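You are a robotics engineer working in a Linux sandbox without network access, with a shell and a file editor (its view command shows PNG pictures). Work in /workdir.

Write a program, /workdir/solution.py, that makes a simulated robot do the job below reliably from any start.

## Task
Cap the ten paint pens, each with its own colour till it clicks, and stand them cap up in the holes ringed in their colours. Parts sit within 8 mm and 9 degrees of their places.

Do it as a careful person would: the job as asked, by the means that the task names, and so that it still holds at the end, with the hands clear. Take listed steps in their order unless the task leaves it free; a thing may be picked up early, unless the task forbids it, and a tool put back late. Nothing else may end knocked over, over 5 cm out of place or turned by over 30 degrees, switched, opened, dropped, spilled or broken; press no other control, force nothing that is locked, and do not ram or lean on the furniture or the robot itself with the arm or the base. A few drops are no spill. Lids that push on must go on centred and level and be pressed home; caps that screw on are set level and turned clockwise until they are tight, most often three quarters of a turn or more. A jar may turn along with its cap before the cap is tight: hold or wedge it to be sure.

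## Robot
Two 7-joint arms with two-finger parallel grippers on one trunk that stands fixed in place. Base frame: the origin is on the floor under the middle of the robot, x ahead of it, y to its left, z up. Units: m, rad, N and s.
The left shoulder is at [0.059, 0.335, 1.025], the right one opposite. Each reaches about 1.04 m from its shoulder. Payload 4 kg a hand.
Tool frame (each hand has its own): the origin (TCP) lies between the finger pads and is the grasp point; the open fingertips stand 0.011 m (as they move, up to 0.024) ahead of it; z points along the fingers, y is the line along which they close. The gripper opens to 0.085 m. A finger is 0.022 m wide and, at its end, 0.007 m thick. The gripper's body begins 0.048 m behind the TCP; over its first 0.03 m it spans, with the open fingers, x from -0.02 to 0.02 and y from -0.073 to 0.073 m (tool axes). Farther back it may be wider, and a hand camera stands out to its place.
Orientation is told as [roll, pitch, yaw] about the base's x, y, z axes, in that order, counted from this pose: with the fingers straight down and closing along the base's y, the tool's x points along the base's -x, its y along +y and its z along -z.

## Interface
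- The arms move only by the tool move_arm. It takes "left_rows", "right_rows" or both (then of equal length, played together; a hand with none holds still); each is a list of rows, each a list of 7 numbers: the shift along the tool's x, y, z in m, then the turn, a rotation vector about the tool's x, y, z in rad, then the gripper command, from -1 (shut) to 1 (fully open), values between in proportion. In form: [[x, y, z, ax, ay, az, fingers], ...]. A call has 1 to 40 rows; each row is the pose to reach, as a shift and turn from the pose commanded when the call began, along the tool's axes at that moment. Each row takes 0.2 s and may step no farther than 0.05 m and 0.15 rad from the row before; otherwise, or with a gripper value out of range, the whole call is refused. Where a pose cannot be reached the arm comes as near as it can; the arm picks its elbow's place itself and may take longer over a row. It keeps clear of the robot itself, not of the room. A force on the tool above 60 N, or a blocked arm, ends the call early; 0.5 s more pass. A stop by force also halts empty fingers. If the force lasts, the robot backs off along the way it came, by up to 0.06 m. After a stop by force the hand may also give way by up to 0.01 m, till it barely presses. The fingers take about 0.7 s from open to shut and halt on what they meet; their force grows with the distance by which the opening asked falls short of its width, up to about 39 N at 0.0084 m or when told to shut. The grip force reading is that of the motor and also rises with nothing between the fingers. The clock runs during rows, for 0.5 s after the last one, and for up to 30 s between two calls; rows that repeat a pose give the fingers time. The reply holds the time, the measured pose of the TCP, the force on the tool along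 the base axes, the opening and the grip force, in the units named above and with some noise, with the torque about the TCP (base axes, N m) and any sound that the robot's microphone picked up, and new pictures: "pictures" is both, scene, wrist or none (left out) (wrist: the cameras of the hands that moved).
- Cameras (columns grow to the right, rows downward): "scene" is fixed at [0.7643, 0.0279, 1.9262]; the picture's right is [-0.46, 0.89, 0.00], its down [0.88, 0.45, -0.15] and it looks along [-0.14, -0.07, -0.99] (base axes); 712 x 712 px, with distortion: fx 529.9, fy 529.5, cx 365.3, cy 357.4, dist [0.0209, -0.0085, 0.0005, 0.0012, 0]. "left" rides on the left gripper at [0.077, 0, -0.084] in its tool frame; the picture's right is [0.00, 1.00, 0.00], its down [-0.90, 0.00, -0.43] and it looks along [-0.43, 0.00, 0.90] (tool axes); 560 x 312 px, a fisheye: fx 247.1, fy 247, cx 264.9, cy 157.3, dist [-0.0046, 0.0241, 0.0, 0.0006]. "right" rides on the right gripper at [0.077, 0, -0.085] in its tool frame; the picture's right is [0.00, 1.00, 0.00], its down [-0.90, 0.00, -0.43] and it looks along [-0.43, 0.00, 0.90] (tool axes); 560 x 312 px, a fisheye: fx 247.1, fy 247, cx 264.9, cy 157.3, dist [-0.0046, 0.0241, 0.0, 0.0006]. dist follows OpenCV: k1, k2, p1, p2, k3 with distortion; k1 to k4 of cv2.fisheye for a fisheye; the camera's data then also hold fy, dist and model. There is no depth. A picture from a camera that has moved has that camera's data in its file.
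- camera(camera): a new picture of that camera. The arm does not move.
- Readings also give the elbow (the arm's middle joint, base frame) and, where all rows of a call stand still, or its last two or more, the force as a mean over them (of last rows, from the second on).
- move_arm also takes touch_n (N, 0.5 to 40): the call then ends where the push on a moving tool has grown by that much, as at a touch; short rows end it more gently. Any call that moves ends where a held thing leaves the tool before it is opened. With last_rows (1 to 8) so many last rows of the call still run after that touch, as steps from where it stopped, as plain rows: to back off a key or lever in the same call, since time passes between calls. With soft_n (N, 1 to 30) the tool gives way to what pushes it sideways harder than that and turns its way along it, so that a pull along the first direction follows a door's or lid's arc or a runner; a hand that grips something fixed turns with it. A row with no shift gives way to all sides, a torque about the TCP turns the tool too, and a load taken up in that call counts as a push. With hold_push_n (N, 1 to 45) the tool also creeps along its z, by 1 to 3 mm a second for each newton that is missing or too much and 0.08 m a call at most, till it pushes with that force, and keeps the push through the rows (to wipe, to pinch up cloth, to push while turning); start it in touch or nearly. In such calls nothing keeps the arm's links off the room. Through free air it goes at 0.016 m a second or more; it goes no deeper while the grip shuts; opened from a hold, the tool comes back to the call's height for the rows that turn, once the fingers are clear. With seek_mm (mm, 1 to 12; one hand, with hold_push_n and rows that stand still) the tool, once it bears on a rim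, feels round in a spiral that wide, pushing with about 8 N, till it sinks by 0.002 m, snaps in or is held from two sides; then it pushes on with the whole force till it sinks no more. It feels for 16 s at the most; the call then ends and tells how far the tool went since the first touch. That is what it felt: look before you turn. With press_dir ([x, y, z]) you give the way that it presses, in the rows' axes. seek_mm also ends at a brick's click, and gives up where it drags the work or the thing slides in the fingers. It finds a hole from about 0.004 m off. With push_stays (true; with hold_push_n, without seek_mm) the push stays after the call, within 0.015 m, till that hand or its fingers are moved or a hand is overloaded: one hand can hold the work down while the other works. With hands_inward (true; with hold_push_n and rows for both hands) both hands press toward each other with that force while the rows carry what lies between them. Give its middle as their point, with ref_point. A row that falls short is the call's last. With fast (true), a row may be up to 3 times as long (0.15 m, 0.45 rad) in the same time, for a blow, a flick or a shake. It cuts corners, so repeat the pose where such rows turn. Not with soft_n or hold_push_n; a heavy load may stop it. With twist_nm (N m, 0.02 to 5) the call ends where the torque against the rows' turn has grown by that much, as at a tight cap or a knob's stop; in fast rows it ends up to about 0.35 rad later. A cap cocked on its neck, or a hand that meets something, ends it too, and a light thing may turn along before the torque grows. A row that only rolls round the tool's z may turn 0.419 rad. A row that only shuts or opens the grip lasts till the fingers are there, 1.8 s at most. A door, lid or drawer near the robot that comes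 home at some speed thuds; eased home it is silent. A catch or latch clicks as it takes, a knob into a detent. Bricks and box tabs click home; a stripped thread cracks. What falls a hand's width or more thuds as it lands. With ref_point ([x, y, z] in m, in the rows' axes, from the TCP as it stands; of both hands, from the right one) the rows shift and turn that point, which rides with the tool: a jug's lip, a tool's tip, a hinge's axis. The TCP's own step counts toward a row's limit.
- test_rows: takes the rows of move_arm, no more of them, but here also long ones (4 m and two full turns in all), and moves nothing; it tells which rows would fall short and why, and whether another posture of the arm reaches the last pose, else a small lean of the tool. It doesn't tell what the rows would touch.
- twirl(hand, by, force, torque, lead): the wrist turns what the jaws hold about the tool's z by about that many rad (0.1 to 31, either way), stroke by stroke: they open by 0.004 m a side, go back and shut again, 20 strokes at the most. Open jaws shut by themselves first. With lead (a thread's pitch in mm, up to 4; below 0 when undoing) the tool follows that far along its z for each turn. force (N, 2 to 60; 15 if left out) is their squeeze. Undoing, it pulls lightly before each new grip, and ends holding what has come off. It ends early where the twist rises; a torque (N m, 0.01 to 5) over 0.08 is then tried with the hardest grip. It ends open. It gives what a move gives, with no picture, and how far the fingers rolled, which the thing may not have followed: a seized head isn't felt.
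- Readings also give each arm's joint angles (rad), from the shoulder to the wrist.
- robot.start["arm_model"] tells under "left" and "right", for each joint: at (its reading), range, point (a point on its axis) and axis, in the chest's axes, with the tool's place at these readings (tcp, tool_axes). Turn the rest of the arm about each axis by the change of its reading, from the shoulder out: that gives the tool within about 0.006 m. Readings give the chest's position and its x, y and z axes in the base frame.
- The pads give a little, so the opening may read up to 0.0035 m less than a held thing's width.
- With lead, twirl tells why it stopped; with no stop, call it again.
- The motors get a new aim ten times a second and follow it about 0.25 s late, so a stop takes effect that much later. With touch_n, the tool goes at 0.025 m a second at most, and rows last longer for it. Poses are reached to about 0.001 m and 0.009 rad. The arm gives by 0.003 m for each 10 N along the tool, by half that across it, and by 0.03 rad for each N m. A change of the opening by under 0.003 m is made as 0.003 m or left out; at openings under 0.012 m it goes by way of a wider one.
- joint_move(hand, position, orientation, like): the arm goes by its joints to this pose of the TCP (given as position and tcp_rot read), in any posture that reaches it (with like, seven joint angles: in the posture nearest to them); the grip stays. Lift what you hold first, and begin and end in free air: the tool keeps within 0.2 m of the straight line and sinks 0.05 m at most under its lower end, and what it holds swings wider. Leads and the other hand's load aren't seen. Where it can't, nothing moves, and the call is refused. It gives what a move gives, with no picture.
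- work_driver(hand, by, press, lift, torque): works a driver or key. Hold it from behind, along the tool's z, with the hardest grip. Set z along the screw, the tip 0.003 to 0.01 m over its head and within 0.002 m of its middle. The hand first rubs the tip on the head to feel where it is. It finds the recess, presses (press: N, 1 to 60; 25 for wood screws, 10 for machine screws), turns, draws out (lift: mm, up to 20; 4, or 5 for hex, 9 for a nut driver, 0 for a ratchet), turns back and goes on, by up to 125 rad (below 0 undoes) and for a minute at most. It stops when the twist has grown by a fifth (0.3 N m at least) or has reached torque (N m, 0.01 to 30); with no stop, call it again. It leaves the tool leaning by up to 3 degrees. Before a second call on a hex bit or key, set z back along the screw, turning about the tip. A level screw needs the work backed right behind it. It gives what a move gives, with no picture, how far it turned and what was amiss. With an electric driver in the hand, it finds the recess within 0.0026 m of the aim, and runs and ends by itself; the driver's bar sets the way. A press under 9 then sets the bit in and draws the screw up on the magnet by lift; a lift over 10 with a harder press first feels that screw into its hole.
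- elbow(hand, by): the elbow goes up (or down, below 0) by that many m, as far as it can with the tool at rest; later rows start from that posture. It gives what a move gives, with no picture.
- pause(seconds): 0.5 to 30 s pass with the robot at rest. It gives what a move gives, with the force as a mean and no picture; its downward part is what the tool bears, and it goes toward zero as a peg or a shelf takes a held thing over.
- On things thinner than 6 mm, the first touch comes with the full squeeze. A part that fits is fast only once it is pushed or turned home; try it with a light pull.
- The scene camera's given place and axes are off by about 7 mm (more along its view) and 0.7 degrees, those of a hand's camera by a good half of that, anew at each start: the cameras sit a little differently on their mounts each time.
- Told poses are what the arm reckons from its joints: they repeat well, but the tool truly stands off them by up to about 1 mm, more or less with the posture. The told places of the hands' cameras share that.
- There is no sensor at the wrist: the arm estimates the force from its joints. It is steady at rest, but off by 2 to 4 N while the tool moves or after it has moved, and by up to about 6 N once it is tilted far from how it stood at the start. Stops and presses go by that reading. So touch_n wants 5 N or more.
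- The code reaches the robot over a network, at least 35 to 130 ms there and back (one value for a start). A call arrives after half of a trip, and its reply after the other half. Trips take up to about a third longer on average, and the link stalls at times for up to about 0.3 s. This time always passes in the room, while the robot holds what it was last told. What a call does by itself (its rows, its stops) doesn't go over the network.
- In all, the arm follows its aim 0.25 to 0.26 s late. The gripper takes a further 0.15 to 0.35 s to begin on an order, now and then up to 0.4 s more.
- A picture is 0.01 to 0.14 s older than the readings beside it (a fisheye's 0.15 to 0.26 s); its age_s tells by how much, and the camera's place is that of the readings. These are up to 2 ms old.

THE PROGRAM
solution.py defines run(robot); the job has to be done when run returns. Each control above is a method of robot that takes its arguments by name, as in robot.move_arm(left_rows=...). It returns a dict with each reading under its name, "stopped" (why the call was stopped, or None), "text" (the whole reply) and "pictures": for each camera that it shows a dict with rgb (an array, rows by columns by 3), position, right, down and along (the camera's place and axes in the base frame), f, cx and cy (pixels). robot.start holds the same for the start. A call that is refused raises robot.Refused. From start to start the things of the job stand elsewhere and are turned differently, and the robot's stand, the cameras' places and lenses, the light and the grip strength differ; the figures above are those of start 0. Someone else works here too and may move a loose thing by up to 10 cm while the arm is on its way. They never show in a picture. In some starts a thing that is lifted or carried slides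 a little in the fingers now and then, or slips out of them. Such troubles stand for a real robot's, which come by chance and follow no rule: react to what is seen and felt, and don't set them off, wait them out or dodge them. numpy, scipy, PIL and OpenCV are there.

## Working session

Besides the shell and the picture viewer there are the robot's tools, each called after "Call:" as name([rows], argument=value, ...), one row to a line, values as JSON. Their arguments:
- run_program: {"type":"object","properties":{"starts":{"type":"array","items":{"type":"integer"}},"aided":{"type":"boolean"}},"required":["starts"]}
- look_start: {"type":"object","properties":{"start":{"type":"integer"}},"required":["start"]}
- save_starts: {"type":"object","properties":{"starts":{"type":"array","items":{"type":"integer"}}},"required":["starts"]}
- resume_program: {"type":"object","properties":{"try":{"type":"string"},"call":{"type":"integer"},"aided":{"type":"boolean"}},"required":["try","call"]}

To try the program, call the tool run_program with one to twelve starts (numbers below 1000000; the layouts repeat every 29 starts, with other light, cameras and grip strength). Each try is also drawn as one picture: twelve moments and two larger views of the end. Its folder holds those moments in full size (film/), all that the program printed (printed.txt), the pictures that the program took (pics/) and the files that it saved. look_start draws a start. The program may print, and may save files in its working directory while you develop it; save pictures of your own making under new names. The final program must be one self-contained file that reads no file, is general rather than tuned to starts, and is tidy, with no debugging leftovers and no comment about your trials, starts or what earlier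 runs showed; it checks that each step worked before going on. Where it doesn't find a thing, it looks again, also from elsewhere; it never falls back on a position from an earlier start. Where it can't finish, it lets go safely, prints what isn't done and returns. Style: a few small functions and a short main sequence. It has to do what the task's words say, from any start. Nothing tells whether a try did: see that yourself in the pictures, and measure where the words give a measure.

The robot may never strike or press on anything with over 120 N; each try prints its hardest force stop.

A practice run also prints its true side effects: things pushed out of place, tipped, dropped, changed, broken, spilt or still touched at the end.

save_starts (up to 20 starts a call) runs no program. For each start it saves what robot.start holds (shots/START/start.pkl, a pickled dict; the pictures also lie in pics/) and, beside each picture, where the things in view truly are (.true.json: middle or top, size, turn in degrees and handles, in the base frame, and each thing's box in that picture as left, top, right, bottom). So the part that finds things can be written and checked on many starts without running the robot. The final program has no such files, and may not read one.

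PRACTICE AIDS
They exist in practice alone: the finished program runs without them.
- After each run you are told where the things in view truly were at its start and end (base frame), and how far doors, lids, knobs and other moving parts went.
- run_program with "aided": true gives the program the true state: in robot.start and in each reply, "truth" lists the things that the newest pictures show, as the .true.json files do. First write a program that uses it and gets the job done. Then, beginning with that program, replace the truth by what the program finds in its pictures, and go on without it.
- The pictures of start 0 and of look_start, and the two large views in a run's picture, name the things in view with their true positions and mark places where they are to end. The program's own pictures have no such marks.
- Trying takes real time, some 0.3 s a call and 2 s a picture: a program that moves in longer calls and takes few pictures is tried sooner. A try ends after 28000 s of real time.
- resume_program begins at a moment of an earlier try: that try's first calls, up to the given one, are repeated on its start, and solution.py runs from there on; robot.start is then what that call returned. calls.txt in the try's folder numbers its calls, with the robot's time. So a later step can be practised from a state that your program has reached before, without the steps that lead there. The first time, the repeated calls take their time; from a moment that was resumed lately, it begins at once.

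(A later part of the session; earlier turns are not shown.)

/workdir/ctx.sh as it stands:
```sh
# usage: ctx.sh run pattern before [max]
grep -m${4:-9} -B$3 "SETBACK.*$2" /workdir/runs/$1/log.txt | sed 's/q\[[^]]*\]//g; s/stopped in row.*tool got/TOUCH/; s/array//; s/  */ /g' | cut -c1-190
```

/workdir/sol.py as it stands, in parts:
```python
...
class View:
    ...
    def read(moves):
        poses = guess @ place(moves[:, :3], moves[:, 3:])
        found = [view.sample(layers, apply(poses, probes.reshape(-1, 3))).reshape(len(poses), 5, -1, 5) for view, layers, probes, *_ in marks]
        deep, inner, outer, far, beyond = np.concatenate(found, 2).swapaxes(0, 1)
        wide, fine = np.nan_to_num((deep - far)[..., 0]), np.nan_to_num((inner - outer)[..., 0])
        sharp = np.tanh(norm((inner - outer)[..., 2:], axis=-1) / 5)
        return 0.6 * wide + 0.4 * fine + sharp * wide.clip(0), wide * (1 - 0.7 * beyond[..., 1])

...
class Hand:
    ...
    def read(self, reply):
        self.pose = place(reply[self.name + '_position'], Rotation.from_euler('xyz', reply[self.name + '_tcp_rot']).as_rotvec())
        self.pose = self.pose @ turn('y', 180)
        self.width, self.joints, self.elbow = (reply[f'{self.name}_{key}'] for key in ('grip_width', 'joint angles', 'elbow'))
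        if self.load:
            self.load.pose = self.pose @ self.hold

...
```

```bash
cd /workdir && for s in 0 2 3 4 8 9 10 12; do grep -A4 UNWIND runs/013_start$s/log.txt | grep -v "SHORT\|FINISH\|HAND_OVER\|^--" | sed 's/^ *[0-9]* *[0-9.]* c[0-9]* p[0-9]*//; s/F\[[^]]*\]//g; s/  */ /g; s/a move was refused: it found no way there; nothing moved/REFUSED/' | tr '\n' ' ' | sed 's/UNWIND/\n/g' | awk '!seen[substr($0,1,18)]++' | head -7 | cut -c1-260; echo; done
```

```text
 
  mv 6 l* p[ 644.6 156.7 1100. ] w44.4 q[ 0.2 1.2 -0.4 1.1 0.4] r* p[ 732.4 -155.5 1099.8] w14.8 q[ 0.4 0.6 -1.5 1.8 -2.6]  mv JOINT_MOVE left [-0.1 0.6 0. 0.8 -0. 1.7 0.1]  SETBACK REFUSED  
  mv 5 l* p[ 599.5 520.3 1120. ] w44.4 q[ 0. 0.6 -0. 1.8 0.3] r* p[ 731.8 -275.2 1100.7] w14.8 q[ 0.3 0.2 -1.5 2. -2.7]  mv JOINT_MOVE left [-0.1 0.6 0. 0.8 -0. 1.7 0.1]  SETBACK REFUSED  
  mv 5 l* p[ 600.2 440.5 1120. ] w44.4 q[ 0. 0.8 -0. 1.8 0.2] r* p[ 730.6 -294.2 1099.5] w14.8 q[ 0.3 0. -1.6 2. -2.8]  mv JOINT_MOVE left [-0.1 0.6 0. 0.8 -0. 1.7 0.1]  SETBACK REFUSED  
  mv 5 l* p[ 600.3 480. 1120.3] w44.4 q[ 0. 0.7 -0. 1.8 0.3] r* p[ 684.8 -391.1 1100. ] w14.8 q[-0.4 0.1 -0.9 2.1 -2.7]  mv JOINT_MOVE left [-0.1 0.6 0. 0.8 -0. 1.7 0.1]  SETBACK REFUSED  PUT_DOWN right  
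  mv 5 l* p[ 599.8 480.3 1120.1] w44.4 q[ 0. 0.7 -0. 1.8 0.3] r* p[ 664.3 -422.6 1100.4] w14.8 q[-0.9 0.2 -0.4 2.1 -2.7]  mv JOINT_MOVE left [-0.1 0.6 0. 0.8 -0. 1.7 0.1]  SETBACK REFUSED  PUT_DOWN right  
  mv 5 l* p[ 599.9 439.8 1120.3] w44.4 q[ 0. 0.8 -0. 1.8 0.2] r* p[ 664. -427. 1100.1] w14.8 q[-1.1 0.1 -0.2 2.1 -2.7]  mv JOINT_MOVE left [-0.1 0.6 0. 0.8 -0. 1.7 0.1]  SETBACK REFUSED  

 
  mv 6 l* p[ 483.7 366.9 1100.1] w30.0 q[-0.6 1.4 0.2 1.5 3.1] r* p[ 414.1 -319.2 1100. ] w30.0 q[-0.8 1.6 0.1 1.5 3. ]  mv JOINT_MOVE left [-0.1 0.6 -0. 0.8 0. 1.7 0.1]  mv JOINT_MOVE right [-0.1 0.6 -0. 0.8 0. 1.8 0.1]  mv 8 l* p[465.7 380.4 994.8] w30.0 q[-
  mv 9 l* p[ 681.7 540.4 1099.8] w44.1 q[-0. 0.7 -0.1 1.5 0.4] r* p[ 637.8 -494. 1100. ] w14.8 q[ 0.4 0.6 -0.3 1.8 0.4]  mv JOINT_MOVE left [-0.1 0.6 -0. 0.8 0. 1.7 0.1]  mv JOINT_MOVE right [-0.1 0.6 0. 0.8 -0. 1.7 0.1]  mv 27 l* p[ 680.3 142.2 1026.9] w44.1 
  mv 6 l* p[ 675.1 132. 1099.3] w14.8 q[ 0.1 0.9 -1.1 1.6 -2.9] r* p[ 636.5 -193.3 1100.1] w36.5 q[-0.4 1.1 -0.8 1.4 0.3]  SETBACK REFUSED  PICK right cap  
  mv 5 l* p[ 674.8 252.5 1099.5] w14.8 q[ 0.1 0.8 -1.1 1.8 -2.9] r* p[ 635.7 -314.1 1099.6] w36.5 q[-0.4 0.9 -0.7 1.7 0.3]  SETBACK REFUSED  PICK right cap  
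  mv 5 l* p[ 673.6 384.1 1099.8] w14.8 q[-0.2 0.2 -0.9 2.1 -3.1] r* p[ 635.1 -466.8 1100.6] w36.5 q[-0.9 0.3 -0.3 2.1 0.1]  SETBACK REFUSED  PUT_DOWN left  
  mv 5 l* p[ 656.3 414.3 1099.7] w14.8 q[-0.5 0.3 -0.6 2.1 -3.1] r* p[ 634.8 -469.4 1100.2] w36.5 q[-1.1 0.2 -0.1 2.1 0. ]  SETBACK REFUSED  PUT_DOWN left  

 
  mv 6 l* p[ 480.6 372. 1100.5] w30.0 q[-0.7 1.4 0.2 1.5 3.1] r* p[ 441.7 -245.5 1100.8] w29.6 q[-0.6 1.5 0.1 1.5 2.8]  mv JOINT_MOVE left [-0.1 0.6 0. 0.8 -0. 1.8 0.1]  mv JOINT_MOVE right [-0.1 0.6 0. 0.8 -0. 1.8 0.1]  mv 10 l* p[376.3 379.1 994.5] w30.0 q[ 
  mv 6 l* p[ 572.2 141.1 1100.2] w44.4 q[ 0.4 1.7 -0.5 0.7 -0.1] r* p[ 668.5 -125.4 1099.7] w15.2 q[ 0.5 0.9 -1.4 1.8 -2.2]  mv JOINT_MOVE left [-0.1 0.6 0. 0.8 -0. 1.7 0.1]  SETBACK REFUSED  
  mv 5 l* p[ 599.6 520.2 1119.8] w44.4 q[ 0. 0.6 -0. 1.8 0.4] r* p[ 669.2 -245.3 1100.4] w14.8 q[ 0.3 0.7 -1.3 1.9 -2.3]  mv JOINT_MOVE left [-0.1 0.6 0. 0.8 -0. 1.7 0.1]  SETBACK REFUSED  
  mv 5 l* p[ 599.7 520.2 1119.7] w44.4 q[ 0. 0.6 -0. 1.8 0.4] r* p[ 668.2 -364.9 1100.7] w14.8 q[-1.4 0.2 0.2 2.1 -2.6]  mv JOINT_MOVE left [-0.1 0.6 0. 0.8 -0. 1.7 0.1]  SETBACK REFUSED  
  mv 5 l* p[ 600. 440.3 1119.7] w44.4 q[ 0. 0.8 -0. 1.8 0.2] r* p[ 668.2 -366.3 1100.3] w14.8 q[-1.4 0.1 0.2 2.1 -2.6]  mv JOINT_MOVE left [-0.1 0.6 0. 0.8 -0. 1.7 0.1]  SETBACK REFUSED  PUT_DOWN right  
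  mv 6 l* p[ 670. 133.7 1100.5] w15.2 q[ 0.2 0.9 -1.1 1.7 -2.5] r* p[ 587.4 -166.1 1099.1] w44.0 q[-0.2 1.5 -0.5 1. 0.3]  SETBACK REFUSED  

 
  mv 6 l* p[ 500.7 331.7 1100. ] w30.4 q[-0.4 1.3 0.1 1.5 3. ] r* p[ 430. -281.3 1100.5] w30.0 q[-0.7 1.5 0.1 1.5 2.9]  mv JOINT_MOVE left [-0.1 0.6 0. 0.8 -0. 1.7 0.1]  mv JOINT_MOVE right [-0.1 0.6 -0. 0.8 0. 1.7 0.1]  mv 9 l* p[420.8 380.1 994.9] w30.4 q[-0
  mv 6 l* p[ 676.6 136.2 1100.4] w14.8 q[-0. 1. -1. 1.5 -2.4] r* p[ 583.4 -160.7 1100. ] w44.5 q[ 0. 1.7 -0.7 0.8 0.4]  SETBACK REFUSED  
  mv 5 l* p[ 676.9 256.3 1099.8] w14.8 q[-0. 0.9 -1. 1.7 -2.4] r* p[ 583.2 -281.4 1100.4] w44.5 q[ 0.1 1.6 -0.8 1.1 0.7]  SETBACK REFUSED  
  mv 5 l* p[ 676.5 376.1 1100.6] w14.8 q[-0. 0.6 -1. 1.9 -2.4] r* p[ 583.1 -401.4 1100.4] w44.5 q[ 0.1 1.5 -0.8 1.3 0.9]  SETBACK REFUSED  
  mv 5 l* p[ 676.6 432.3 1100. ] w14.8 q[-0.3 0.1 -0.8 2.1 -2.6] r* p[ 582.8 -480.7 1100.9] w44.5 q[ 0.2 1.3 -0.8 1.4 0.9]  SETBACK REFUSED  PUT_DOWN left  mv 27 l* p[665.2 105. 865.8] w14.8 q[-0.4 1.1 0.4 1.1 -0.2] r* p[ 636.8 -420.4 999.6] w44.5 q[ 0.4 1.4 -
  mv 6 l* p[ 584.5 161.4 1099.9] w44.5 q[-0.1 1.7 -0.4 0.7 0.5] r* p[ 676.4 -149. 1100.4] w15.2 q[ 0.1 1. -1.2 1.7 -2.4]  mv JOINT_MOVE left [-0.1 0.6 0. 0.8 -0. 1.7 0.1]  SETBACK REFUSED  

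 
  mv 5 l* p[ 423.7 297.1 1100.3] w30.4 q[-0.6 1.5 0.1 1.5 3. ] r* p[ 445.2 -233.7 1101.1] w30.1 q[-0.4 1.4 0.1 1.5 2.8]  mv JOINT_MOVE left [-0.1 0.6 0. 0.8 -0. 1.8 0.1]  mv JOINT_MOVE right [-0.1 0.6 0. 0.8 -0. 1.7 0.1]  mv 9 l* p[415.7 380. 994.5] w30.4 q[ 0
  mv 6 l* p[ 678.3 136.9 1100.6] w14.9 q[ 0.5 0.9 -1.4 1.8 -2.6] r* p[ 598.1 -167.6 1099.9] w44.0 q[ 0.2 1.3 -0.7 1.3 0.3]  SETBACK REFUSED  
  mv 5 l* p[ 678.3 256.9 1100.5] w14.9 q[ 0.4 0.8 -1.3 1.9 -2.6] r* p[ 597.7 -288.1 1099.1] w44.0 q[ 0.3 1.3 -0.7 1.4 0.5]  SETBACK REFUSED  
  mv 5 l* p[ 679.3 376.4 1099.5] w14.9 q[ 0.1 0.3 -1.1 2. -2.8] r* p[ 598. -407.5 1100.5] w44.0 q[ 0.3 1.1 -0.7 1.6 0.7]  SETBACK REFUSED  
  mv 5 l* p[ 662.9 412.3 1100.9] w14.9 q[-0.7 0.2 -0.4 2.1 -2.9] r* p[ 597.4 -487.8 1100.1] w44.0 q[ 0.3 0.9 -0.7 1.7 0.7]  SETBACK REFUSED  PUT_DOWN left  
  mv 5 l* p[ 662.1 421.7 1100. ] w14.9 q[-1.3 0.2 0.2 2.1 -3. ] r* p[ 597.5 -528. 1099.8] w44.0 q[ 0.3 0.8 -0.8 1.8 0.7]  SETBACK REFUSED  PUT_DOWN left  

 
  mv 6 l* p[ 582.3 168.6 1100.6] w44.4 q[ 0.2 1.6 -0.8 0.9 0.5] r* p[ 672.2 -136.8 1100. ] w14.8 q[ 0.7 1.1 -1.4 1.8 -2.3]  mv JOINT_MOVE left [-0.1 0.6 0. 0.8 -0. 1.7 0.1]  SETBACK REFUSED  
  mv 5 l* p[ 599.1 520.8 1119.9] w44.4 q[ 0.1 0.6 -0. 1.8 0.4] r* p[ 672.4 -256.4 1100.4] w14.8 q[ 0.5 0.9 -1.3 1.9 -2.3]  mv JOINT_MOVE left [-0.1 0.6 0. 0.8 -0. 1.7 0.1]  SETBACK REFUSED  
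  mv 5 l* p[ 600. 520.6 1119.9] w44.4 q[ 0.1 0.6 -0. 1.8 0.4] r* p[ 672.2 -376.6 1099.7] w14.8 q[ 0.3 0.6 -1.2 2. -2.4]  mv JOINT_MOVE left [-0.1 0.6 0. 0.8 -0. 1.7 0.1]  SETBACK REFUSED  
  mv 5 l* p[ 599.6 480.1 1119.8] w44.4 q[ 0. 0.7 -0. 1.8 0.3] r* p[ 672.8 -436.6 1100.1] w14.8 q[-0.6 0.1 -0.5 2.1 -2.6]  mv JOINT_MOVE left [-0.1 0.6 0. 0.8 -0. 1.7 0.1]  SETBACK REFUSED  PUT_DOWN right  
  mv 5 l* p[ 600.2 440. 1120.1] w44.4 q[ 0. 0.8 -0. 1.8 0.2] r* p[ 654.1 -465.3 1100.3] w14.8 q[-0.9 0.2 -0.2 2.1 -2.6]  mv JOINT_MOVE left [-0.1 0.6 0. 0.8 -0. 1.7 0.1]  SETBACK REFUSED  PUT_DOWN right  
  mv 5 l* p[ 599.7 439.8 1119.7] w44.4 q[ 0. 0.8 -0. 1.8 0.2] r* p[ 635.7 -490.3 1099.6] w14.8 q[-1.2 0.2 0.1 2.1 -2.7]  mv JOINT_MOVE left [-0.1 0.6 0. 0.8 -0. 1.7 0.1]  SETBACK REFUSED  

 
  ROUTE 2 crowding 2.3  mv 6 l* p[ 737.4 136.9 1100.7] w14.8 q[-0.2 0.8 -0.9 1.4 -2.8] r* p[ 674.5 -164.8 1100.1] w44.3 q[-0.1 0.8 -0.5 1.6 0.1]  SETBACK REFUSED  
  mv 5 l* p[ 737.8 257.2 1099.2] w14.8 q[-0.2 0.6 -0.9 1.7 -2.8] r* p[ 674.2 -284. 1100.6] w44.3 q[-0.1 0.7 -0.5 1.7 0.2]  SETBACK REFUSED  
  mv 5 l* p[ 737.4 349.3 1100.4] w14.8 q[-0.2 0. -1. 1.9 -3. ] r* p[ 674.1 -404.2 1100.1] w44.3 q[-0.1 0.4 -0.5 1.9 0.3]  SETBACK REFUSED  
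  mv 5 l* p[ 736.6 352.6 1100.2] w14.8 q[-0.2 0. -1. 2. -3. ] r* p[ 673.8 -444.3 1099.7] w44.3 q[-0.4 0.1 -0.2 2.1 0.3]  SETBACK REFUSED  PUT_DOWN left  
  mv 5 l* p[ 736. 355.6 1100. ] w14.8 q[-0.2 0. -1. 2. -3. ] r* p[ 652.3 -474.4 1101.2] w44.3 q[-0.4 0.3 -0.2 2. 0.3]  SETBACK REFUSED  PUT_DOWN left  
  mv 5 l* p[ 734.9 359.2 1099.8] w14.8 q[-0.2 0. -1. 2. -3. ] r* p[ 651.1 -487.6 1100.2] w44.3 q[-0.7 0.2 0.1 2.1 0.3]  SETBACK REFUSED  PUT_DOWN left  

 
  mv 6 l* p[ 394.2 356.7 1115.5] w30.1 q[-1.2 1.6 0.1 1.5 3.1] r* p[ 450.5 -210.8 1099.9] w30.4 q[-0.5 1.4 0.1 1.5 2.7]  mv JOINT_MOVE left [-0.1 0.6 -0. 0.8 0. 1.8 0.1]  mv JOINT_MOVE right [-0.1 0.6 0. 0.8 -0. 1.8 0.1]  mv 9 l* p[421.6 379.6 994.3] w30.1 q[-
  mv 8 l* p[ 614.5 314.5 1100.4] w30.1 q[-0.2 1.2 -0.6 1.4 1.6] r* p[ 614.9 -166.4 1099.8] w30.4 q[-0. 1.4 -0.7 1.2 1.5]  mv JOINT_MOVE left [-0.1 0.6 0. 0.8 -0. 1.8 0.1]  mv JOINT_MOVE right [-0.1 0.6 0. 0.8 -0. 1.7 0.1]  mv 30 l* p[630.6 150.2 904.6] w30.1 q
  mv 9 l* p[ 630.4 270.4 1100.3] w35.8 q[ 1.2 1.2 -1.3 1.8 -2.9] r* p[ 632. -121.6 1099.7] w30.4 q[-0.1 1.3 -0.6 1.2 2.8]  mv JOINT_MOVE left [-0.1 0.6 0. 0.8 -0. 1.7 0.1]  mv JOINT_MOVE right [-0.1 0.6 0. 0.8 -0. 1.7 0.1]  mv 11 l* p[609.5 216.6 866. ] w35.8 
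  mv 6 l* p[ 626.6 158.2 1100. ] w16.6 q[ 0.1 1.4 -0.8 1.1 -2. ] r* p[ 622. -187.3 1100.4] w32.3 q[-0. 1.5 -0.9 1. 2.4]  SETBACK REFUSED  STAND_PEN left  
  mv 5 l* p[ 626.1 278.8 1100.3] w16.6 q[ 0.2 1.3 -0.9 1.3 -1.9] r* p[ 621.9 -307.4 1100.4] w32.3 q[ 0. 1.4 -0.9 1.3 2.6]  SETBACK REFUSED  STAND_PEN left  
  mv 5 l* p[ 626.2 398.3 1099.8] w16.6 q[ 0.2 1.1 -0.9 1.6 -1.8] r* p[ 621.7 -427.3 1100.6] w32.3 q[ 0.1 1.2 -0.9 1.5 2.6]  SETBACK REFUSED  STAND_PEN left  
```

```bash
cd /workdir && for s in 0 2 3 4 8 9 10 12; do echo "== $s"; grep SETBACK runs/013_start$s/log.txt | grep -v "refused" | cut -c1-150; done; echo; cat runs/013_start*/log.txt | grep pushed | awk '{print $6, $8}' | sort -k2 -n | tr '\n' ';'
```

```text
== 0
 3387  842.3 c949 p85 SETBACK the green cap slipped from the right hand
== 2
  602  189.8 c104 p28 SETBACK the teal cap did not click; it stopped -10 mm short
  653  204.1 c113 p30 SETBACK the teal cap did not click; it stopped -8 mm short
  719  222.6 c124 p32 SETBACK the teal cap did not click; it stopped -10 mm short
  771  237.7 c131 p34 SETBACK the teal cap did not click; it stopped -10 mm short
 4428  680.9 c925 p40 SETBACK the right hand cannot reach its goal
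== 3
  681  214.3 c122 p23 SETBACK the brown cap did not click; it stopped -10 mm short
  740  235.2 c135 p25 SETBACK the brown cap did not click; it stopped -12 mm short
  800  256.4 c147 p27 SETBACK the brown cap did not click; it stopped -13 mm short
  835  267.3 c154 p29 SETBACK the brown cap did not click; it stopped -8 mm short
 3171  806.2 c760 p77 SETBACK the pink cap did not click; it stopped 30 mm short
 3388  881.4 c810 p81 SETBACK the red cap was missed
 3485  926.6 c830 p88 SETBACK the red cap was missed
 3581  973.8 c850 p95 SETBACK the red cap was missed
 3686 1022.0 c870 p102 SETBACK the red cap was missed
== 4
  823  248.1 c156 p33 SETBACK the teal cap did not click; it stopped -10 mm short
 3374  685.6 c903 p51 SETBACK the purple cap did not click; it stopped -10 mm short
 3421  701.8 c914 p53 SETBACK the purple cap did not click; it stopped -12 mm short
 3484  720.5 c924 p55 SETBACK the purple cap did not click; it stopped -8 mm short
 3536  738.2 c935 p57 SETBACK the purple cap did not click; it stopped -11 mm short
== 8
 3270  506.2 c716 p37 SETBACK the teal cap slipped from the left hand
 3431  562.0 c741 p44 SETBACK the teal cap was held by the fingertips only and is laid in the open
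 3592  643.6 c800 p50 SETBACK the orange cap was held by the fingertips only and is laid in the open
 3762  726.5 c858 p62 SETBACK the black cap was held by the fingertips only and is laid in the open
 4336  968.8 c1040 p100 SETBACK the red cap did not click; it stopped -9 mm short
 4369  982.2 c1049 p102 SETBACK the red cap did not click; it stopped -12 mm short
 4395  992.0 c1056 p104 SETBACK the red cap did not click; it stopped 13 mm short
 4428 1004.1 c1063 p106 SETBACK the red cap did not click; it stopped -15 mm short
 4576 1056.1 c1101 p111 SETBACK the blue cap did not click; it stopped -9 mm short
 5040 1225.3 c1224 p142 SETBACK the red cap was missed
== 9
 2945  647.6 c790 p47 SETBACK the orange cap slipped from the right hand
 3398  813.9 c897 p70 SETBACK the left hand missed the red capped pen
== 10
  430  146.9 c84 p25 SETBACK the pink cap was missed
== 12
  632  218.0 c118 p28 SETBACK the teal cap did not click; it stopped -9 mm short
  674  231.4 c127 p30 SETBACK the teal cap did not click; it stopped -10 mm short
  720  243.0 c133 p32 SETBACK the left hand did not get to its goal (out of reach)
  750  252.6 c138 p34 SETBACK the left hand did not get to its goal (out of reach)
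 3784  825.9 c954 p75 SETBACK the black cap did not click; it stopped -9 mm short
 4136  969.5 c1053 p89 SETBACK the pink cap was held by the fingertips only and is laid in the open

None -17.6;-0.014533365062624365 -14.5;-0.012631003469541794 -12.6;-0.011847589885240513 -11.9;-0.011851127721809284 -11.8;-0.01170778158198399 -11.7;-0.010671510282352012 -10.6;-0.010354097490546721 -10.3;-0.010220582601292836 -10.2;-0.01013585548185133 -10.1;-0.009831071013554378 -9.8;-0.00976296740448216 -9.7;-0.009543560899436003 -9.5;-0.009546013884499513 -9.5;None -9.5;None -9.4;-0.009145042955214074 -9.1;-0.00878035663722193 -8.8;-0.008696538552164472 -8.7;-0.008507163274609044 -8.5;-0.008384160332856735 -8.3;-0.008249272206247226 -8.2;-0.008064572193761117 -8.1;None -7.6;None -6.6;None -6.4;None -6.3;None -6.2;None -6.1;None -6.1;None -6.0;None -6.0;None -5.9;None -5.8;None -5.8;None -5.8;None -5.3;None -5.3;None -5.2;None -5.2;None -5.1;None -5.0;None -4.6;None -4.4;None -4.4;None -4.3;None -4.2;None -4.2;None -4.1;None -4.1;None -4.1;None -4.0;None -3.9;None -3.8;None -3.7;None -3.6;None -3.5;None -3.5;None -3.5;None -3.5;None -3.4;None -3.3;None -3.3;None -3.2;None -3.2;None -3.2;None -3.0;None -2.6;None -2.5;None -2.5;None -2.4;None -2.0;None -1.9;None -1.6;None -1.6;None -1.5;None -1.4;0.012929658941963868 12.9;0.030418212378103975 30.5;
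```

```bash
cd /workdir && bash ctx.sh 013_start2 "did not click" 16 2; echo; echo; bash ctx.sh 013_start3 "did not click" 16 2
```

```text
 546 170.6 c91 p25 mv 4 l* p[610.3 311.3 832.4] w25.5 F[-0.4 -0.3 1.4] 
 550 172.2 c92 p25 mv 1 {'touch_n': 8} l* p[610.1 312.1 809.7] w25.5 F[ 0. -0.6 1.3] r p[ 681.7 -419.9 1000.8] w14.8 F[-0.1 -0.5 0.4] 
 552 173.4 c93 p25 mv 1 l* p[610.7 312.2 809.9] w16.7 F[-0.5 -0.9 1.9] 
 556 174.8 c94 p25 mv 4 l* p[609.6 312.3 889.9] w16.7 F[-0.3 -1. 1.8] 
 558 174.8 c95 p26 mouth dark -0.44 0.00 [-0.1 23.9 88.7]
 558 174.8 c95 p26 PRESS_CAP right left
 568 179.0 c97 p26 mv 16 l* p[ 636.9 174.8 1018.1] w16.7 F[ 1.2 -0.4 -1.4] r* p[ 693.6 -33.5 1008.6] w14.8 F[ 0.1 0.2 -1.6] 
 575 179.0 c99 p28 hold left cap [-0.1 23.9 88.7] -> [ 0.9 24.2 84.1] match 0.78 true (([-0.6, 24.2, -0. ]), 45, 42)
 575 179.0 c99 p28 hold right pen [12.3 15.8 0.4] -> [11.6 15.1 2.3] match 0.62 true (([13.8, 16.6, -0.7]), 45, 43)
 575 179.0 c99 p28 meet cost 8.6 roll 240 [-1.3 74.6 88.7] pen [ 695.6 -14.7 1006.7 101. 46.8]
 582 182.4 c100 p28 mv 7 l* p[ 677.5 66.3 1091.7] w16.3 F[ 1.8 -0.5 -0.8] 
 591 185.6 c101 p28 mv 2 {'touch_n': 9} TOUCH l* p[ 685.5 34.1 1055.9] w16.3 F[ 0.6 1.4 -0.4] r p[ 694.9 -39.6 1004.5] w14.8 F[-0.5 -0.2 -1. ] 
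 597 187.8 c102 p28 mv 8 l* p[ 685.4 33.2 1054.7] w16.3 F[ 2.7 1.9 -0.1] 
 599 188.8 c103 p28 mv 1 {'touch_n': 9} l* p[ 686.3 30.1 1051.9] w16.3 F[3.1 5.5 2.3] r p[ 695.7 -43.6 1001. ] w14.8 F[-2. -4.2 -4.6] 
 599 188.8 c103 p28 pushed -0.010354097490546721 end -10.3
 602 189.8 c104 p28 mv 2 l* p[ 673.9 73.6 1099.7] w16.3 F[ 2.5 -1.4 -1.8] 
 602 189.8 c104 p28 SETBACK the teal cap did not click; it stopped -10 mm short
 602 189.8 c104 p28 FINISH_PEN teal
 602 189.8 c104 p28 PRESS_CAP right left
 611 192.7 c106 p28 mv 10 l* p[ 603. 155.6 1013.1] w16.3 F[ 1.4 0. -1.1] r* p[ 685.6 -34.2 1018. ] w14.8 F[ 0.7 -0.3 -2.2] 
 619 192.7 c108 p30 hold left cap [ 0.9 24.2 84.1] -> [ 0.8 22.9 85.2] match 0.99 true (([ 0. , 22.5, 0.3]), 59, 60)
 619 192.7 c108 p30 hold right pen [11.6 15.1 2.3] -> [11.6 16.4 2.3] match 0.57 true (([13.5, 16.2, 0. ]), 61, 60)
 619 192.7 c108 p30 meet cost 11.5 roll 270 [-4.3 74.6 84.1] pen [ 688.7 -16.6 1008.9 80.1 30. ]
 629 196.6 c109 p30 mv 8 l* p[ 702.9 85. 1068. ] w16.3 F[ 2.9 -0.2 -1.1] 
 638 199.7 c110 p30 mv 2 {'touch_n': 9} TOUCH l* p[ 697.5 44.7 1043.5] w16.3 F[3.1 0.1 0. ] r p[ 686. -39.5 1014.6] w14.8 F[-0.3 -0.9 -2.2] 
 645 201.9 c111 p30 mv 8 l* p[ 697. 44.2 1043.1] w16.3 F[ 3.9 2.4 -1.5] 
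 648 203.0 c112 p30 mv 1 {'touch_n': 9} l* p[ 697.4 40. 1040. ] w16.3 F[6.7 8.3 0.9] r p[ 686.2 -44.3 1011.7] w14.8 F[-4.4 -6.2 -3.6] 
 648 203.0 c112 p30 pushed -0.008384160332856735 end -8.3
 653 204.1 c113 p30 mv 2 l* p[ 703.2 90.3 1073.7] w16.3 F[ 0.9 0.6 -0.1] 
 653 204.1 c113 p30 SETBACK the teal cap did not click; it stopped -8 mm short


 620 195.1 c109 p20 mv 4 r* p[ 541.4 -399. 831.6] w24.8 F[-2. -1.1 0.6] 
 624 196.6 c110 p20 mv 1 {'touch_n': 8} l p[593.6 420.1 996.8] w15.2 F[-0.2 -0.1 -0.2] r* p[ 541.3 -398.9 809.7] w24.4 F[-0.5 -2.3 1.9] 
 627 197.8 c111 p20 mv 1 r* p[ 541.4 -398.8 809.8] w16.8 F[-0.6 -2.3 1.9] 
 631 199.2 c112 p20 mv 4 r* p[ 541. -399. 890.4] w16.8 F[-0.9 -1.4 0.1] 
 633 199.2 c113 p21 mouth dark -0.24 0.00 [ 0.6 23.8 88.5]
 633 199.2 c113 p21 PRESS_CAP left right
 646 203.4 c115 p21 mv 16 l* p[ 638.3 33.1 1019.3] w15.2 F[-1.2 0.4 -2.8] r* p[ 572. -191. 1031.7] w16.8 F[-0.6 -3.2 1.3] 
 653 203.4 c117 p23 hold left pen [ 1. 18.4 -24.8] -> [ 1.8 13.7 -25.6] match 0.63 true (([-0.3, 18.4, -1. ]), 60, 61)
 653 203.4 c117 p23 hold right cap [ 0.6 23.8 88.5] -> [-0. 22.6 85.4] match 0.56 true None
 653 203.4 c117 p23 meet cost 1.6 roll 120 [-0.7 74.5 88.5] pen [ 636.4 20.7 1013.5 -80.4 29. ]
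 660 206.8 c118 p23 mv 7 r* p[ 652. -81.4 1070.2] w16.8 F[-0.2 -5.5 0.8] 
 669 210.0 c119 p23 mv 2 {'touch_n': 9} TOUCH l p[ 639.5 39.7 1016.7] w15.2 F[-1.4 2.2 -2.2] r* p[ 645.4 -39.9 1045.5] w16.8 F[ 0.6 -4.5 1.4] 
 675 212.2 c120 p23 mv 8 r* p[ 645. -38.2 1045. ] w16.8 F[ 1.2 -4.6 0.2] 
 678 213.2 c121 p23 mv 1 {'touch_n': 9} l p[ 639.7 43.4 1015. ] w15.2 F[-4.7 7.4 -3.5] r* p[ 645.2 -35. 1042.7] w16.8 F[ 2.7 -10. 2.6] 
 678 213.2 c121 p23 pushed -0.00976296740448216 end -9.7
 681 214.3 c122 p23 mv 2 r* p[ 651.6 -89.7 1076.9] w16.8 F[-0.8 -3.4 2.2] 
 681 214.3 c122 p23 SETBACK the brown cap did not click; it stopped -10 mm short
 681 214.3 c122 p23 FINISH_PEN brown
 681 214.3 c122 p23 PRESS_CAP left right
 686 216.2 c123 p23 mv ELBOW left [-0.1 1. -0.4 1. -0.7 1.4 1.4]
 690 218.1 c124 p23 mv ELBOW right [-0.2 0.9 -0.3 1. -0.8 1.5 0.4]
 698 220.7 c126 p23 mv 9 l* p[ 641.2 29.4 1015.8] w15.2 F[-0.3 0.3 -2.5] r* p[ 576.4 -189.3 986.9] w16.8 F[ 0.4 -3.6 2.8] 
 704 220.7 c128 p25 hold left pen [ 1.8 13.7 -25.6] -> [ 3.5 8.5 -26.2] match 0.65 true (([-0.5, 18.6, -0.7]), 53, 60)
 704 220.7 c128 p25 hold right cap [-0. 22.6 85.4] -> [ 0.2 20.8 85.1] match 0.41 true None
 704 220.7 c128 p25 meet cost 4.5 roll 120 [-4.1 73.1 85.4] pen [ 641.7 20.4 1014.2 -99.7 29.5]
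 712 224.2 c129 p25 mv 7 r* p[ 623.2 -80.1 1071.3] w16.8 F[ 0.3 -4. 1.1] 
 720 227.1 c130 p25 mv 2 {'touch_n': 9} TOUCH l p[ 643. 35. 1013.6] w15.2 F[-0.6 1.4 -2.1] r* p[ 631.2 -42.6 1048.1] w16.8 F[ 2.3 -5. 1.6] 
 725 229.3 c131 p25 mv 8 r* p[ 630.8 -41.2 1046.8] w16.8 F[ 3. -3.9 2.3] 
 729 230.7 c132 p25 mv 1 {'touch_n': 9} TOUCH l p[ 644.2 39.9 1011. ] w15.2 F[-3.6 0.6 -2.3] r* p[ 632.4 -36.2 1044.4] w16.8 F[ 1.7 -3.6 1.7] 
 735 233.3 c133 p25 mv 10 r* p[ 631.9 -33. 1042.4] w16.8 F[ 3.7 -1.4 -0.4] 
 737 234.1 c134 p25 mv 1 {'touch_n': 9} l p[ 643.1 39. 1012.3] w15.2 F[-4.9 1.6 0. ] r* p[ 632.5 -31.6 1041.9] w16.8 F[ 3.4 -3.3 1.2] 
 737 234.1 c134 p25 pushed -0.011851127721809284 end -11.8
 740 235.2 c135 p25 mv 2 r* p[ 619. -90.9 1078.3] w16.8 F[-1. -3.8 1.1] 
 740 235.2 c135 p25 SETBACK the brown cap did not click; it stopped -12 mm short
```

```bash
cd /workdir && cat > presses.py <<'E'
import re,sys,glob
import numpy as np
for run in sys.argv[1:]:
  for f in sorted(glob.glob(f'runs/{run}*/log.txt')):
    L=open(f).read().split('\n'); col=''
    for i,l in enumerate(L):
        if 'FINISH_PEN' in l: col=l.split()[-1]
        if 'PRESS_CAP' in l:
            j=i+1; seg=[]
            while j<len(L) and not re.search(r' p\d+ (?!UNWIND)[A-Z_]{4,}',L[j]): seg.append(L[j]); j+=1
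            holds={('cap' if ' cap ' in x else 'pen'):re.sub(r' +',' ',re.sub(r'array|[()]','',x.split('->')[1])) for x in seg if ' hold ' in x}
            if not holds: continue
            ev=''.join('T' if 'touch_n' in x and 'stopped' in x else 't' if 'touch_n' in x else '' for x in seg)
            ev+=' snap' if any('snap' in x for x in seg) else ' NO'
            end=[x.split()[-1] for x in seg if 'pushed' in x]
            print(f[5:-8].replace('_start',':'),col[:4],ev,*end,'| cap',holds.get('cap','').replace('match ',''),'| pen',holds.get('pen','').replace('match ',''))
E
python3 presses.py 013 | cut -c1-190
```

```text
013:0 pink T snap -3.3 | cap  [-4.5 18.2 1.3] 0.92 true None | pen  [10.7 16.8 -0.1] 0.59 true [12.1, 15.9, -0.1], 75, 75
013:0 oran T snap -5.3 | cap  [-0.4 21.2 -8.3] 0.96 true [-1.3, 20.5, 0.5], 90, 89 | pen  [ 10.9 22.1 -18.5] 0.71 true [12.8, 21.9, -0.2], 90, 90
013:0 purp T snap -3.9 | cap  [ 3.3 20.1 3.2] 0.94 true None | pen  [11.3 17.2 -1. ] 0.50 true [12.9, 16.3, -0.3], 75, 75
013:0 teal T snap -3.4 | cap  [ 4. 17.9 -1.3] 0.84 true [ 3.7, 16.3, -0.2], 75, 75 | pen  [10.2 15.8 0.6] 0.54 true [11.2, 15.5, 0.2], 75, 75
013:0 blac T snap -2.6 | cap  [-2. 18.6 3.2] 0.79 true None | pen  [ 6.3 25. -28.4] 0.52 true [ 7.1, 24.8, -0.7], 90, 89
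013:0 red T snap -4.3 | cap  [-0.2 21.1 3.9] 0.97 true [-0.6, 19.7, -0. ], 75, 73 | pen  [10.6 16. -2. ] 0.58 true [11.9, 15.1, -0.4], 75, 75
013:0 yell TT snap -9.5 | cap  [ 11. 18.6 -174.2] 0.57 true [11.3, 16.6, -0.4], 120, 128 | pen  [ 9.8 26.9 -27.7] 0.77 true [10.9, 26.5, -0.1], 120, 120
013:0 gree T snap -3.3 | cap  [ 2.2 22.7 -15.1] 0.88 true [ 2.7, 22. , 0.1], 106, 105 | pen  [12.3 14.9 0.2] 0.61 true [12.8, 14.5, 0.3], 105, 105
013:10 gree T snap -2.0 | cap  [-0.7 19.5 8. ] 0.98 true [-0.5, 19.4, 0.1], 75, 74 | pen  [11.4 16.7 -1.7] 0.69 true [12.2, 15.6, -0.1], 75, 75
013:10 pink T snap -5.9 | cap  [-15.5 16.9 -0.8] 0.93 true None | pen  [10.9 18.5 -6.4] 0.61 true [11.7, 18.5, -0.5], 75, 75
013:10 teal T snap -3.5 | cap  [ 0.4 18. 5.6] 0.92 true [-0.5, 18.4, 0.3], 75, 73 | pen  [10.6 17.4 -5.7] 0.63 true [11.6, 17.4, -0.1], 75, 75
013:10 purp T snap -5.3 | cap  [ -1.4 20.4 -171.4] 0.88 true None | pen  [11. 16.4 -1.8] 0.58 true [12.3, 16.4, -0.2], 105, 105
013:12 gree TT snap -9.4 | cap  [-0.3 24.4 84.3] 0.69 true [ 0.4, 24.8, 0.3], 60, 58 | pen  [11.6 16.4 1.4] 0.56 true [11.6, 15.7, -0.2], 60, 58
013:12 teal Tt NO -8.5 | cap  [ 1.4 23.4 82.1] 0.85 true [-0.4, 24.2, -0. ], 60, 57 | pen  [12.4 15.6 0.8] 0.66 true [14.3, 15.7, 0.6], 60, 59
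013:12 teal Tt NO -9.5 | cap  [ 0.9 24.6 82.9] 0.78 true [-0.7, 24.1, -0.1], 35, 31 | pen  [12.2 14. 1. ] 0.71 true [14.2, 14.3, -0.1], 30, 30
013:12 teal  NO | cap  [ 7.4 23.1 64.6] 0.82 true [-0.8, 21.7, 0.4], 74, 79 | pen  [12.7 15.3 1.3] 0.66 true [14.5, 15.5, 0.1], 75, 75
013:12 teal  NO | cap  [-0.1 23.1 84.7] 0.83 true [-0.1, 21.6, -0.3], 34, 35 | pen  [12.2 14.3 0.8] 0.67 true [13.9, 15. , -0.5], 45, 45
013:12 yell T snap -2.4 | cap  [-0.7 20.4 0.2] 0.94 true [ 0. , 19.7, 0.1], 75, 75 | pen  [-4.8 15.4 0.4] 0.79 true [-4.1, 16.3, 0. ], 75, 75
013:12 red T snap -3.2 | cap  [ -1.3 16.6 -179.6] 0.87 true [-0.7, 16.4, -0.9], 119, 120 | pen  [12.5 17.3 0.2] 0.56 true [13.5, 16.2, 0.4], 120, 120
013:12 blue T snap -1.6 | cap  [-0.3 20.2 0.8] 0.94 true None | pen  [12.2 15.4 -0.4] 0.71 true [13.4, 16.1, 0.1], 75, 75
013:12 brow T snap -1.6 | cap  [ 4.2 20.3 175.8] 0.72 true None | pen  [ 11. 22.2 -22.1] 0.58 true [11.3, 22.5, -0.2], 120, 120
013:12 blac Tt NO -8.8 | cap  [ -9.3 19.7 -176.4] 0.84 true None | pen  [ 11.7 20.9 -19.2] 0.76 true [11.6, 21.6, 0. ], 120, 120
013:12 purp T snap -3.0 | cap  [-2.3 22.2 1.9] 0.88 true None | pen  [ 11.2 22.4 -21.2] 0.56 true [12.7, 23.9, -0.8], 105, 105
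013:12 pink T snap -3.2 | cap  [ 0.9 20.6 170.7] 0.90 true None | pen  [11.9 16.6 -2.6] 0.63 true [12.6, 16.5, 0.3], 105, 105
013:2 blac T snap -6.4 | cap  [-2.7 27.5 81.8] 0.75 true None | pen  [ 9. 21.7 -21.2] 0.60 true [12.4, 21.4, 0. ], 60, 57
013:2 teal Tt NO -10.3 | cap  [ 0.9 24.2 84.1] 0.78 true [-0.6, 24.2, -0. ], 45, 42 | pen  [11.6 15.1 2.3] 0.62 true [13.8, 16.6, -0.7], 45, 43
013:2 teal Tt NO -8.3 | cap  [ 0.8 22.9 85.2] 0.99 true [ 0. , 22.5, 0.3], 59, 60 | pen  [11.6 16.4 2.3] 0.57 true [13.5, 16.2, 0. ], 61, 60
013:2 teal TTt NO -10.1 | cap  [ 6. 25.2 68. ] 0.82 true [-0.6, 23.4, 0.1], 34, 15 | pen  [12.2 14.1 4.4] 0.58 true [14.3, 15.9, 0.4], 30, 29
013:2 teal t NO -10.2 | cap  [ 0.1 23.6 79.6] 0.84 true [-0.8, 21.8, -0.3], 63, 64 | pen  [11.4 16.6 2.1] 0.60 true [13.8, 15.9, 0.2], 77, 77
013:2 blue T snap -1.9 | cap  [ 4.4 23.4 169.9] 0.84 true None | pen  [11.3 15.9 -0.2] 0.61 true [14.5, 15.9, -0.4], 60, 61
013:3 blue T snap -4.2 | cap  [ -1. 20.1 -175.4] 0.93 true None | pen  [10.3 13.9 -1.3] 0.75 true [10.2, 16.2, 0.4], 120, 120
013:3 brow Tt NO -9.7 | cap  [-0. 22.6 85.4] 0.56 true None | pen  [ 1.8 13.7 -25.6] 0.63 true [-0.3, 18.4, -1. ], 60, 61
013:3 brow TTt NO -11.8 | cap  [ 0.2 20.8 85.1] 0.41 true None | pen  [ 3.5 8.5 -26.2] 0.65 true [-0.5, 18.6, -0.7], 53, 60
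013:3 brow TTt NO -12.6 | cap  [ 2.9 13.6 79. ] 0.31 true None | pen  [ 2.7 6.5 -24.4] 0.58 true [-1.5, 18.8, -0.3], 30, 43
013:3 brow t NO -8.2 | cap  [-1.2 25. 70.1] 0.34 true None | pen  [ 2.1 6.6 -24.5] 0.57 true [-1. , 18.9, -1. ], 50, 60
013:3 gree T snap -6.1 | cap  [11.3 19.5 0.5] 0.88 true [13. , 19.5, -0.2], 60, 60 | pen  [12.1 16.4 0.4] 0.71 true [12.4, 15.3, -0.9], 60, 60
013:3 purp T snap -7.6 | cap  [-0.5 17.5 -0.7] 0.95 true None | pen  [10.9 16.3 1.6] 0.64 true [12.1, 15.1, -1. ], 90, 90
013:3 oran T snap -4.1 | cap  [ -0.4 19.1 -174. ] 0.90 true [-0.2, 19.4, -0.3], 120, 121 | pen  [ 9.5 18.4 -17.8] 0.61 true [11.2, 17.9, 0.5], 120, 120
013:3 teal T snap -4.6 | cap  [ 4.1 21.3 -178.5] 0.88 true [ 4.6, 19.7, -0.1], 120, 121 | pen  [11.3 14.6 -1.3] 0.72 true [11.2, 16.3, 0.1], 120, 120
013:3 blac T snap -5.8 | cap  [ 8.1 22.2 -0.6] 0.67 true None | pen  [11.8 15.5 -1.9] 0.40 true [13.7, 16.7, -0.4], 90, 89
013:3 pink T NO 30.5 | cap  [-12.4 20.1 -0.3] 0.96 true None | pen  [12. 14.4 -0.5] 0.65 true [13.3, 15. , -0.7], 90, 90
013:3 pink T snap -1.4 | cap  [-13. 21.6 177. ] 0.65 true None | pen  [11.9 13.9 -0.3] 0.70 true [12.8, 15.4, 0.3], 120, 120
013:3 brow T snap -6.2 | cap  [ 1.3 18.1 -179.1] 0.76 true None | pen  [11.6 18. 0.7] 0.52 true [12.6, 16.6, 0.2], 105, 105
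013:3 yell T snap -5.0 | cap  [ 3.9 20.9 -179.8] 0.87 true [ 3.9, 18.8, -0.5], 120, 120 | pen  [ 11.8 20.8 -14.2] 0.82 true [11.4, 22.5, 0. ], 120, 120
013:4 pink T snap -6.0 | cap  [ 0.9 17.8 2.8] 0.92 true None | pen  [12.1 16.6 0.3] 0.63 true [12.9, 15.5, 0.1], 75, 75
013:4 oran T snap -3.2 | cap  [ 0. 19.3 -179.1] 0.91 true [ 0.2, 18.4, -0.1], 120, 121 | pen  [13. 18.4 -6.9] 0.64 true [13.7, 18.9, -0.1], 118, 118
013:4 teal Tt NO -9.8 | cap  [-0.2 24.7 82.8] 0.78 true [-1.6, 24.3, 0.3], 60, 57 | pen  [10.8 16.4 2.3] 0.62 true [12.9, 15.6, 1.1], 60, 58
013:4 teal T snap -5.2 | cap  [ 0.4 24.6 85.1] 0.83 true [-1.9, 23.3, 0.8], 34, 32 | pen  [ 9.8 16.3 3.3] 0.57 true [11.7, 15.2, 1. ], 31, 29
013:4 blac T snap -5.8 | cap  [ -0. 20.5 174.5] 0.81 true None | pen  [ 9.6 23.4 -27.5] 0.57 true [10.1, 23. , 0.3], 120, 120
013:4 purp Tt NO -9.5 | cap  [-0.5 24.4 82.7] 0.75 true None | pen  [12. 17.2 0.8] 0.65 true [12.7, 16.1, 0.4], 60, 59
013:4 purp TTt NO -11.7 | cap  [ 3.1 26.1 70.8] 0.78 true None | pen  [11.6 16.7 1.6] 0.67 true [12.7, 16.4, 0.2], 30, 29
013:4 purp Tt NO -8.1 | cap  [ 0. 24.1 78.4] 0.74 true None | pen  [11.6 15.8 0. ] 0.70 true [12.8, 16.2, 0.5], 46, 46
013:4 purp TTt NO -10.6 | cap  [ 4.2 25. 63.8] 0.71 true None | pen  [11.8 16.9 2. ] 0.62 true [12.7, 15.4, 0.2], 45, 43
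013:4 blue T snap -3.5 | cap  [ 2. 21.8 -3.2] 0.99 true None | pen  [11.5 15.2 -0.4] 0.65 true [12.3, 14.5, -0.9], 90, 90
013:4 gree T snap -3.5 | cap  [ 1. 21.7 179.2] 0.76 true [ 1. , 20.9, -0.2], 120, 120 | pen  [11.4 15.7 0.4] 0.55 true [12.1, 15.4, -0.8], 120, 120
013:4 yell T snap -4.0 | cap  [ -0.4 21.4 177.8] 0.78 true [-0.4, 20.8, -0.1], 121, 121 | pen  [ 9.7 25. -18.9] 0.81 true [11.3, 24.8, -0.1], 120, 120
013:8 pink T snap -4.1 | cap  [ -0.4 24. -178.9] 0.96 true None | pen  [13.3 18.3 -7.7] 0.62 true [13.6, 18.2, 0.4], 105, 105
013:8 yell T snap -2.5 | cap  [-5.4 21.4 3.8] 0.99 true [-6.6, 21.2, 0.2], 74, 74 | pen  [-4.9 16.2 -0.4] 0.65 true [-3.7, 15.2, 0.6], 75, 75
013:8 purp TT snap -5.8 | cap  [ -9.1 17.8 -179.4] 0.76 true None | pen  [11.1 15.1 0.3] 0.52 true [12.2, 15.9, -0.2], 105, 105
013:8 teal TT snap -6.1 | cap  [ -1.2 21.2 -172. ] 0.81 true [-1.2, 19.2, -0. ], 106, 112 | pen  [10.5 15.7 -0.6] 0.64 true [12.7, 15.4, -0.2], 105, 105
013:8 oran T snap -6.0 | cap  [ -0.3 20.1 -175.1] 0.85 true [-0.9, 19.5, 0.1], 120, 121 | pen  [ 11.8 20.3 -11.8] 0.58 true [12.9, 19.7, -0.2], 120, 120
013:8 blac T snap -3.6 | cap  [ 0.3 18.8 0.9] 0.83 true None | pen  [ 10.2 21.3 -23.2] 0.44 true [11.3, 20.9, 0.3], 90, 90
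013:8 gree T snap -1.5 | cap  [ 0.2 20.9 -179.1] 0.88 true [ 0.2, 19.8, -0.1], 105, 105 | pen  [11. 15.5 -0.2] 0.51 true [12.6, 16.1, -0.2], 105, 105
013:8 brow T snap -2.5 | cap  [ 0.2 23. 84.4] 0.54 true None | pen  [ 10. 23.9 -19.5] 0.52 true [11. , 24.1, 0.6], 60, 58
013:8 red t NO -9.1 | cap  [-6.7 30.2 89.4] 0.47 true [-1.5, 23.8, 0.4], 60, 61 | pen  [12. 15. -1.1] 0.54 true [12.7, 15.8, 0.3], 60, 60
013:8 red Tt NO -11.9 | cap  [-9.5 33.7 92.8] 0.59 true [-1.9, 23.8, 0.1], 28, 33 | pen  [11.9 14.8 -0.6] 0.61 true [12.3, 15.3, 0.4], 29, 30
013:8 red T NO 12.9 | cap  [-14.1 38.4 91.9] 0.40 true [-2.7, 24.1, 0.1], 62, 60 | pen  [11.9 14.3 0.6] 0.53 true [12.8, 15.6, 0.4], 60, 59
013:8 red t NO -14.5 | cap  [-16.8 44.9 89. ] 0.42 true [-2.4, 24.2, 0.3], 51, 47 | pen  [12.1 15. 1. ] 0.54 true [12.4, 15.6, -0. ], 46, 44
013:8 blue Tt NO -8.7 | cap  [-0.4 23.9 83.6] 1.00 true None | pen  [10.7 15. 0.7] 0.61 true [12. , 15.7, 0.2], 60, 58
013:8 blue T snap -3.7 | cap  [-0.4 24. 86.1] 0.97 true None | pen  [ 9.6 15.8 0.8] 0.65 true [11.9, 15.4, 0.2], 31, 30
013:8 red T snap -4.2 | cap  [ -0.8 19.4 -178.6] 0.87 true [-1.4, 19.1, 0.2], 105, 107 | pen  [11.7 18.2 -0.7] 0.58 true [12.4, 18.2, -0.3], 105, 105
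013:9 pink T snap -4.4 | cap  [-0.6 18.9 -0.1] 0.94 true None | pen  [11.5 16.8 -0.6] 0.62 true [13. , 15.2, -0.1], 90, 90
013:9 gree T snap -4.4 | cap  [ -0.8 24.5 -177.4] 0.83 true [-1.5, 23.6, 0.9], 120, 121 | pen  [ 11.7 20.6 -11.9] 0.83 true [13.5, 20.3, 0.1], 120, 120
013:9 purp T snap -5.1 | cap  [ -6.9 19.9 -178.4] 0.84 true None | pen  [12.1 15.5 3.3] 0.47 true [13.4, 15.1, -0.2], 105, 105
013:9 blue T snap -6.3 | cap  [10.6 19.1 2.4] 0.97 true None | pen  [11.9 16.2 -1.2] 0.62 true [13. , 15.7, 0.1], 90, 90
013:9 oran T snap -5.2 | cap  [-1.1 19.5 0.9] 0.97 true [-0.4, 18.8, 0.2], 75, 74 | pen  [10.1 16.5 -2.9] 0.73 true [11.4, 16.6, 0.1], 75, 75
013:9 red TT snap -17.6 | cap  [ -2.5 22.6 -173.7] 0.74 true [-2.5, 22.8, 0.2], 120, 124 | pen  [ 10.7 29.1 -31.7] 0.71 true [11.7, 28.6, -0.2], 120, 120
013:9 yell T snap -6.6 | cap  [-1.6 20.3 4.8] 0.98 true [-2. , 20. , 0.8], 90, 90 | pen  [-5. 18.3 4.1] 0.66 true [-4.1, 17.1, 0.1], 87, 87
013:9 teal T snap -4.1 | cap  [ 0.4 19.3 1.3] 0.97 true [ 0.1, 20.2, 0.2], 90, 89 | pen  [11.5 17.7 -1.2] 0.63 true [13.4, 16.5, 0.1], 90, 90
013:9 brow T snap -3.5 | cap  [ 0.2 19.8 3.3] 0.80 true None | pen  [10.5 19.2 -9.9] 0.63 true [11.4, 18.8, -0.1], 90, 90
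013:9 blac T snap -3.8 | cap  [-0.8 21.3 0. ] 0.73 true None | pen  [ 11.2 21. -15.2] 0.49 true [13.3, 20.6, 0.4], 90, 90
```

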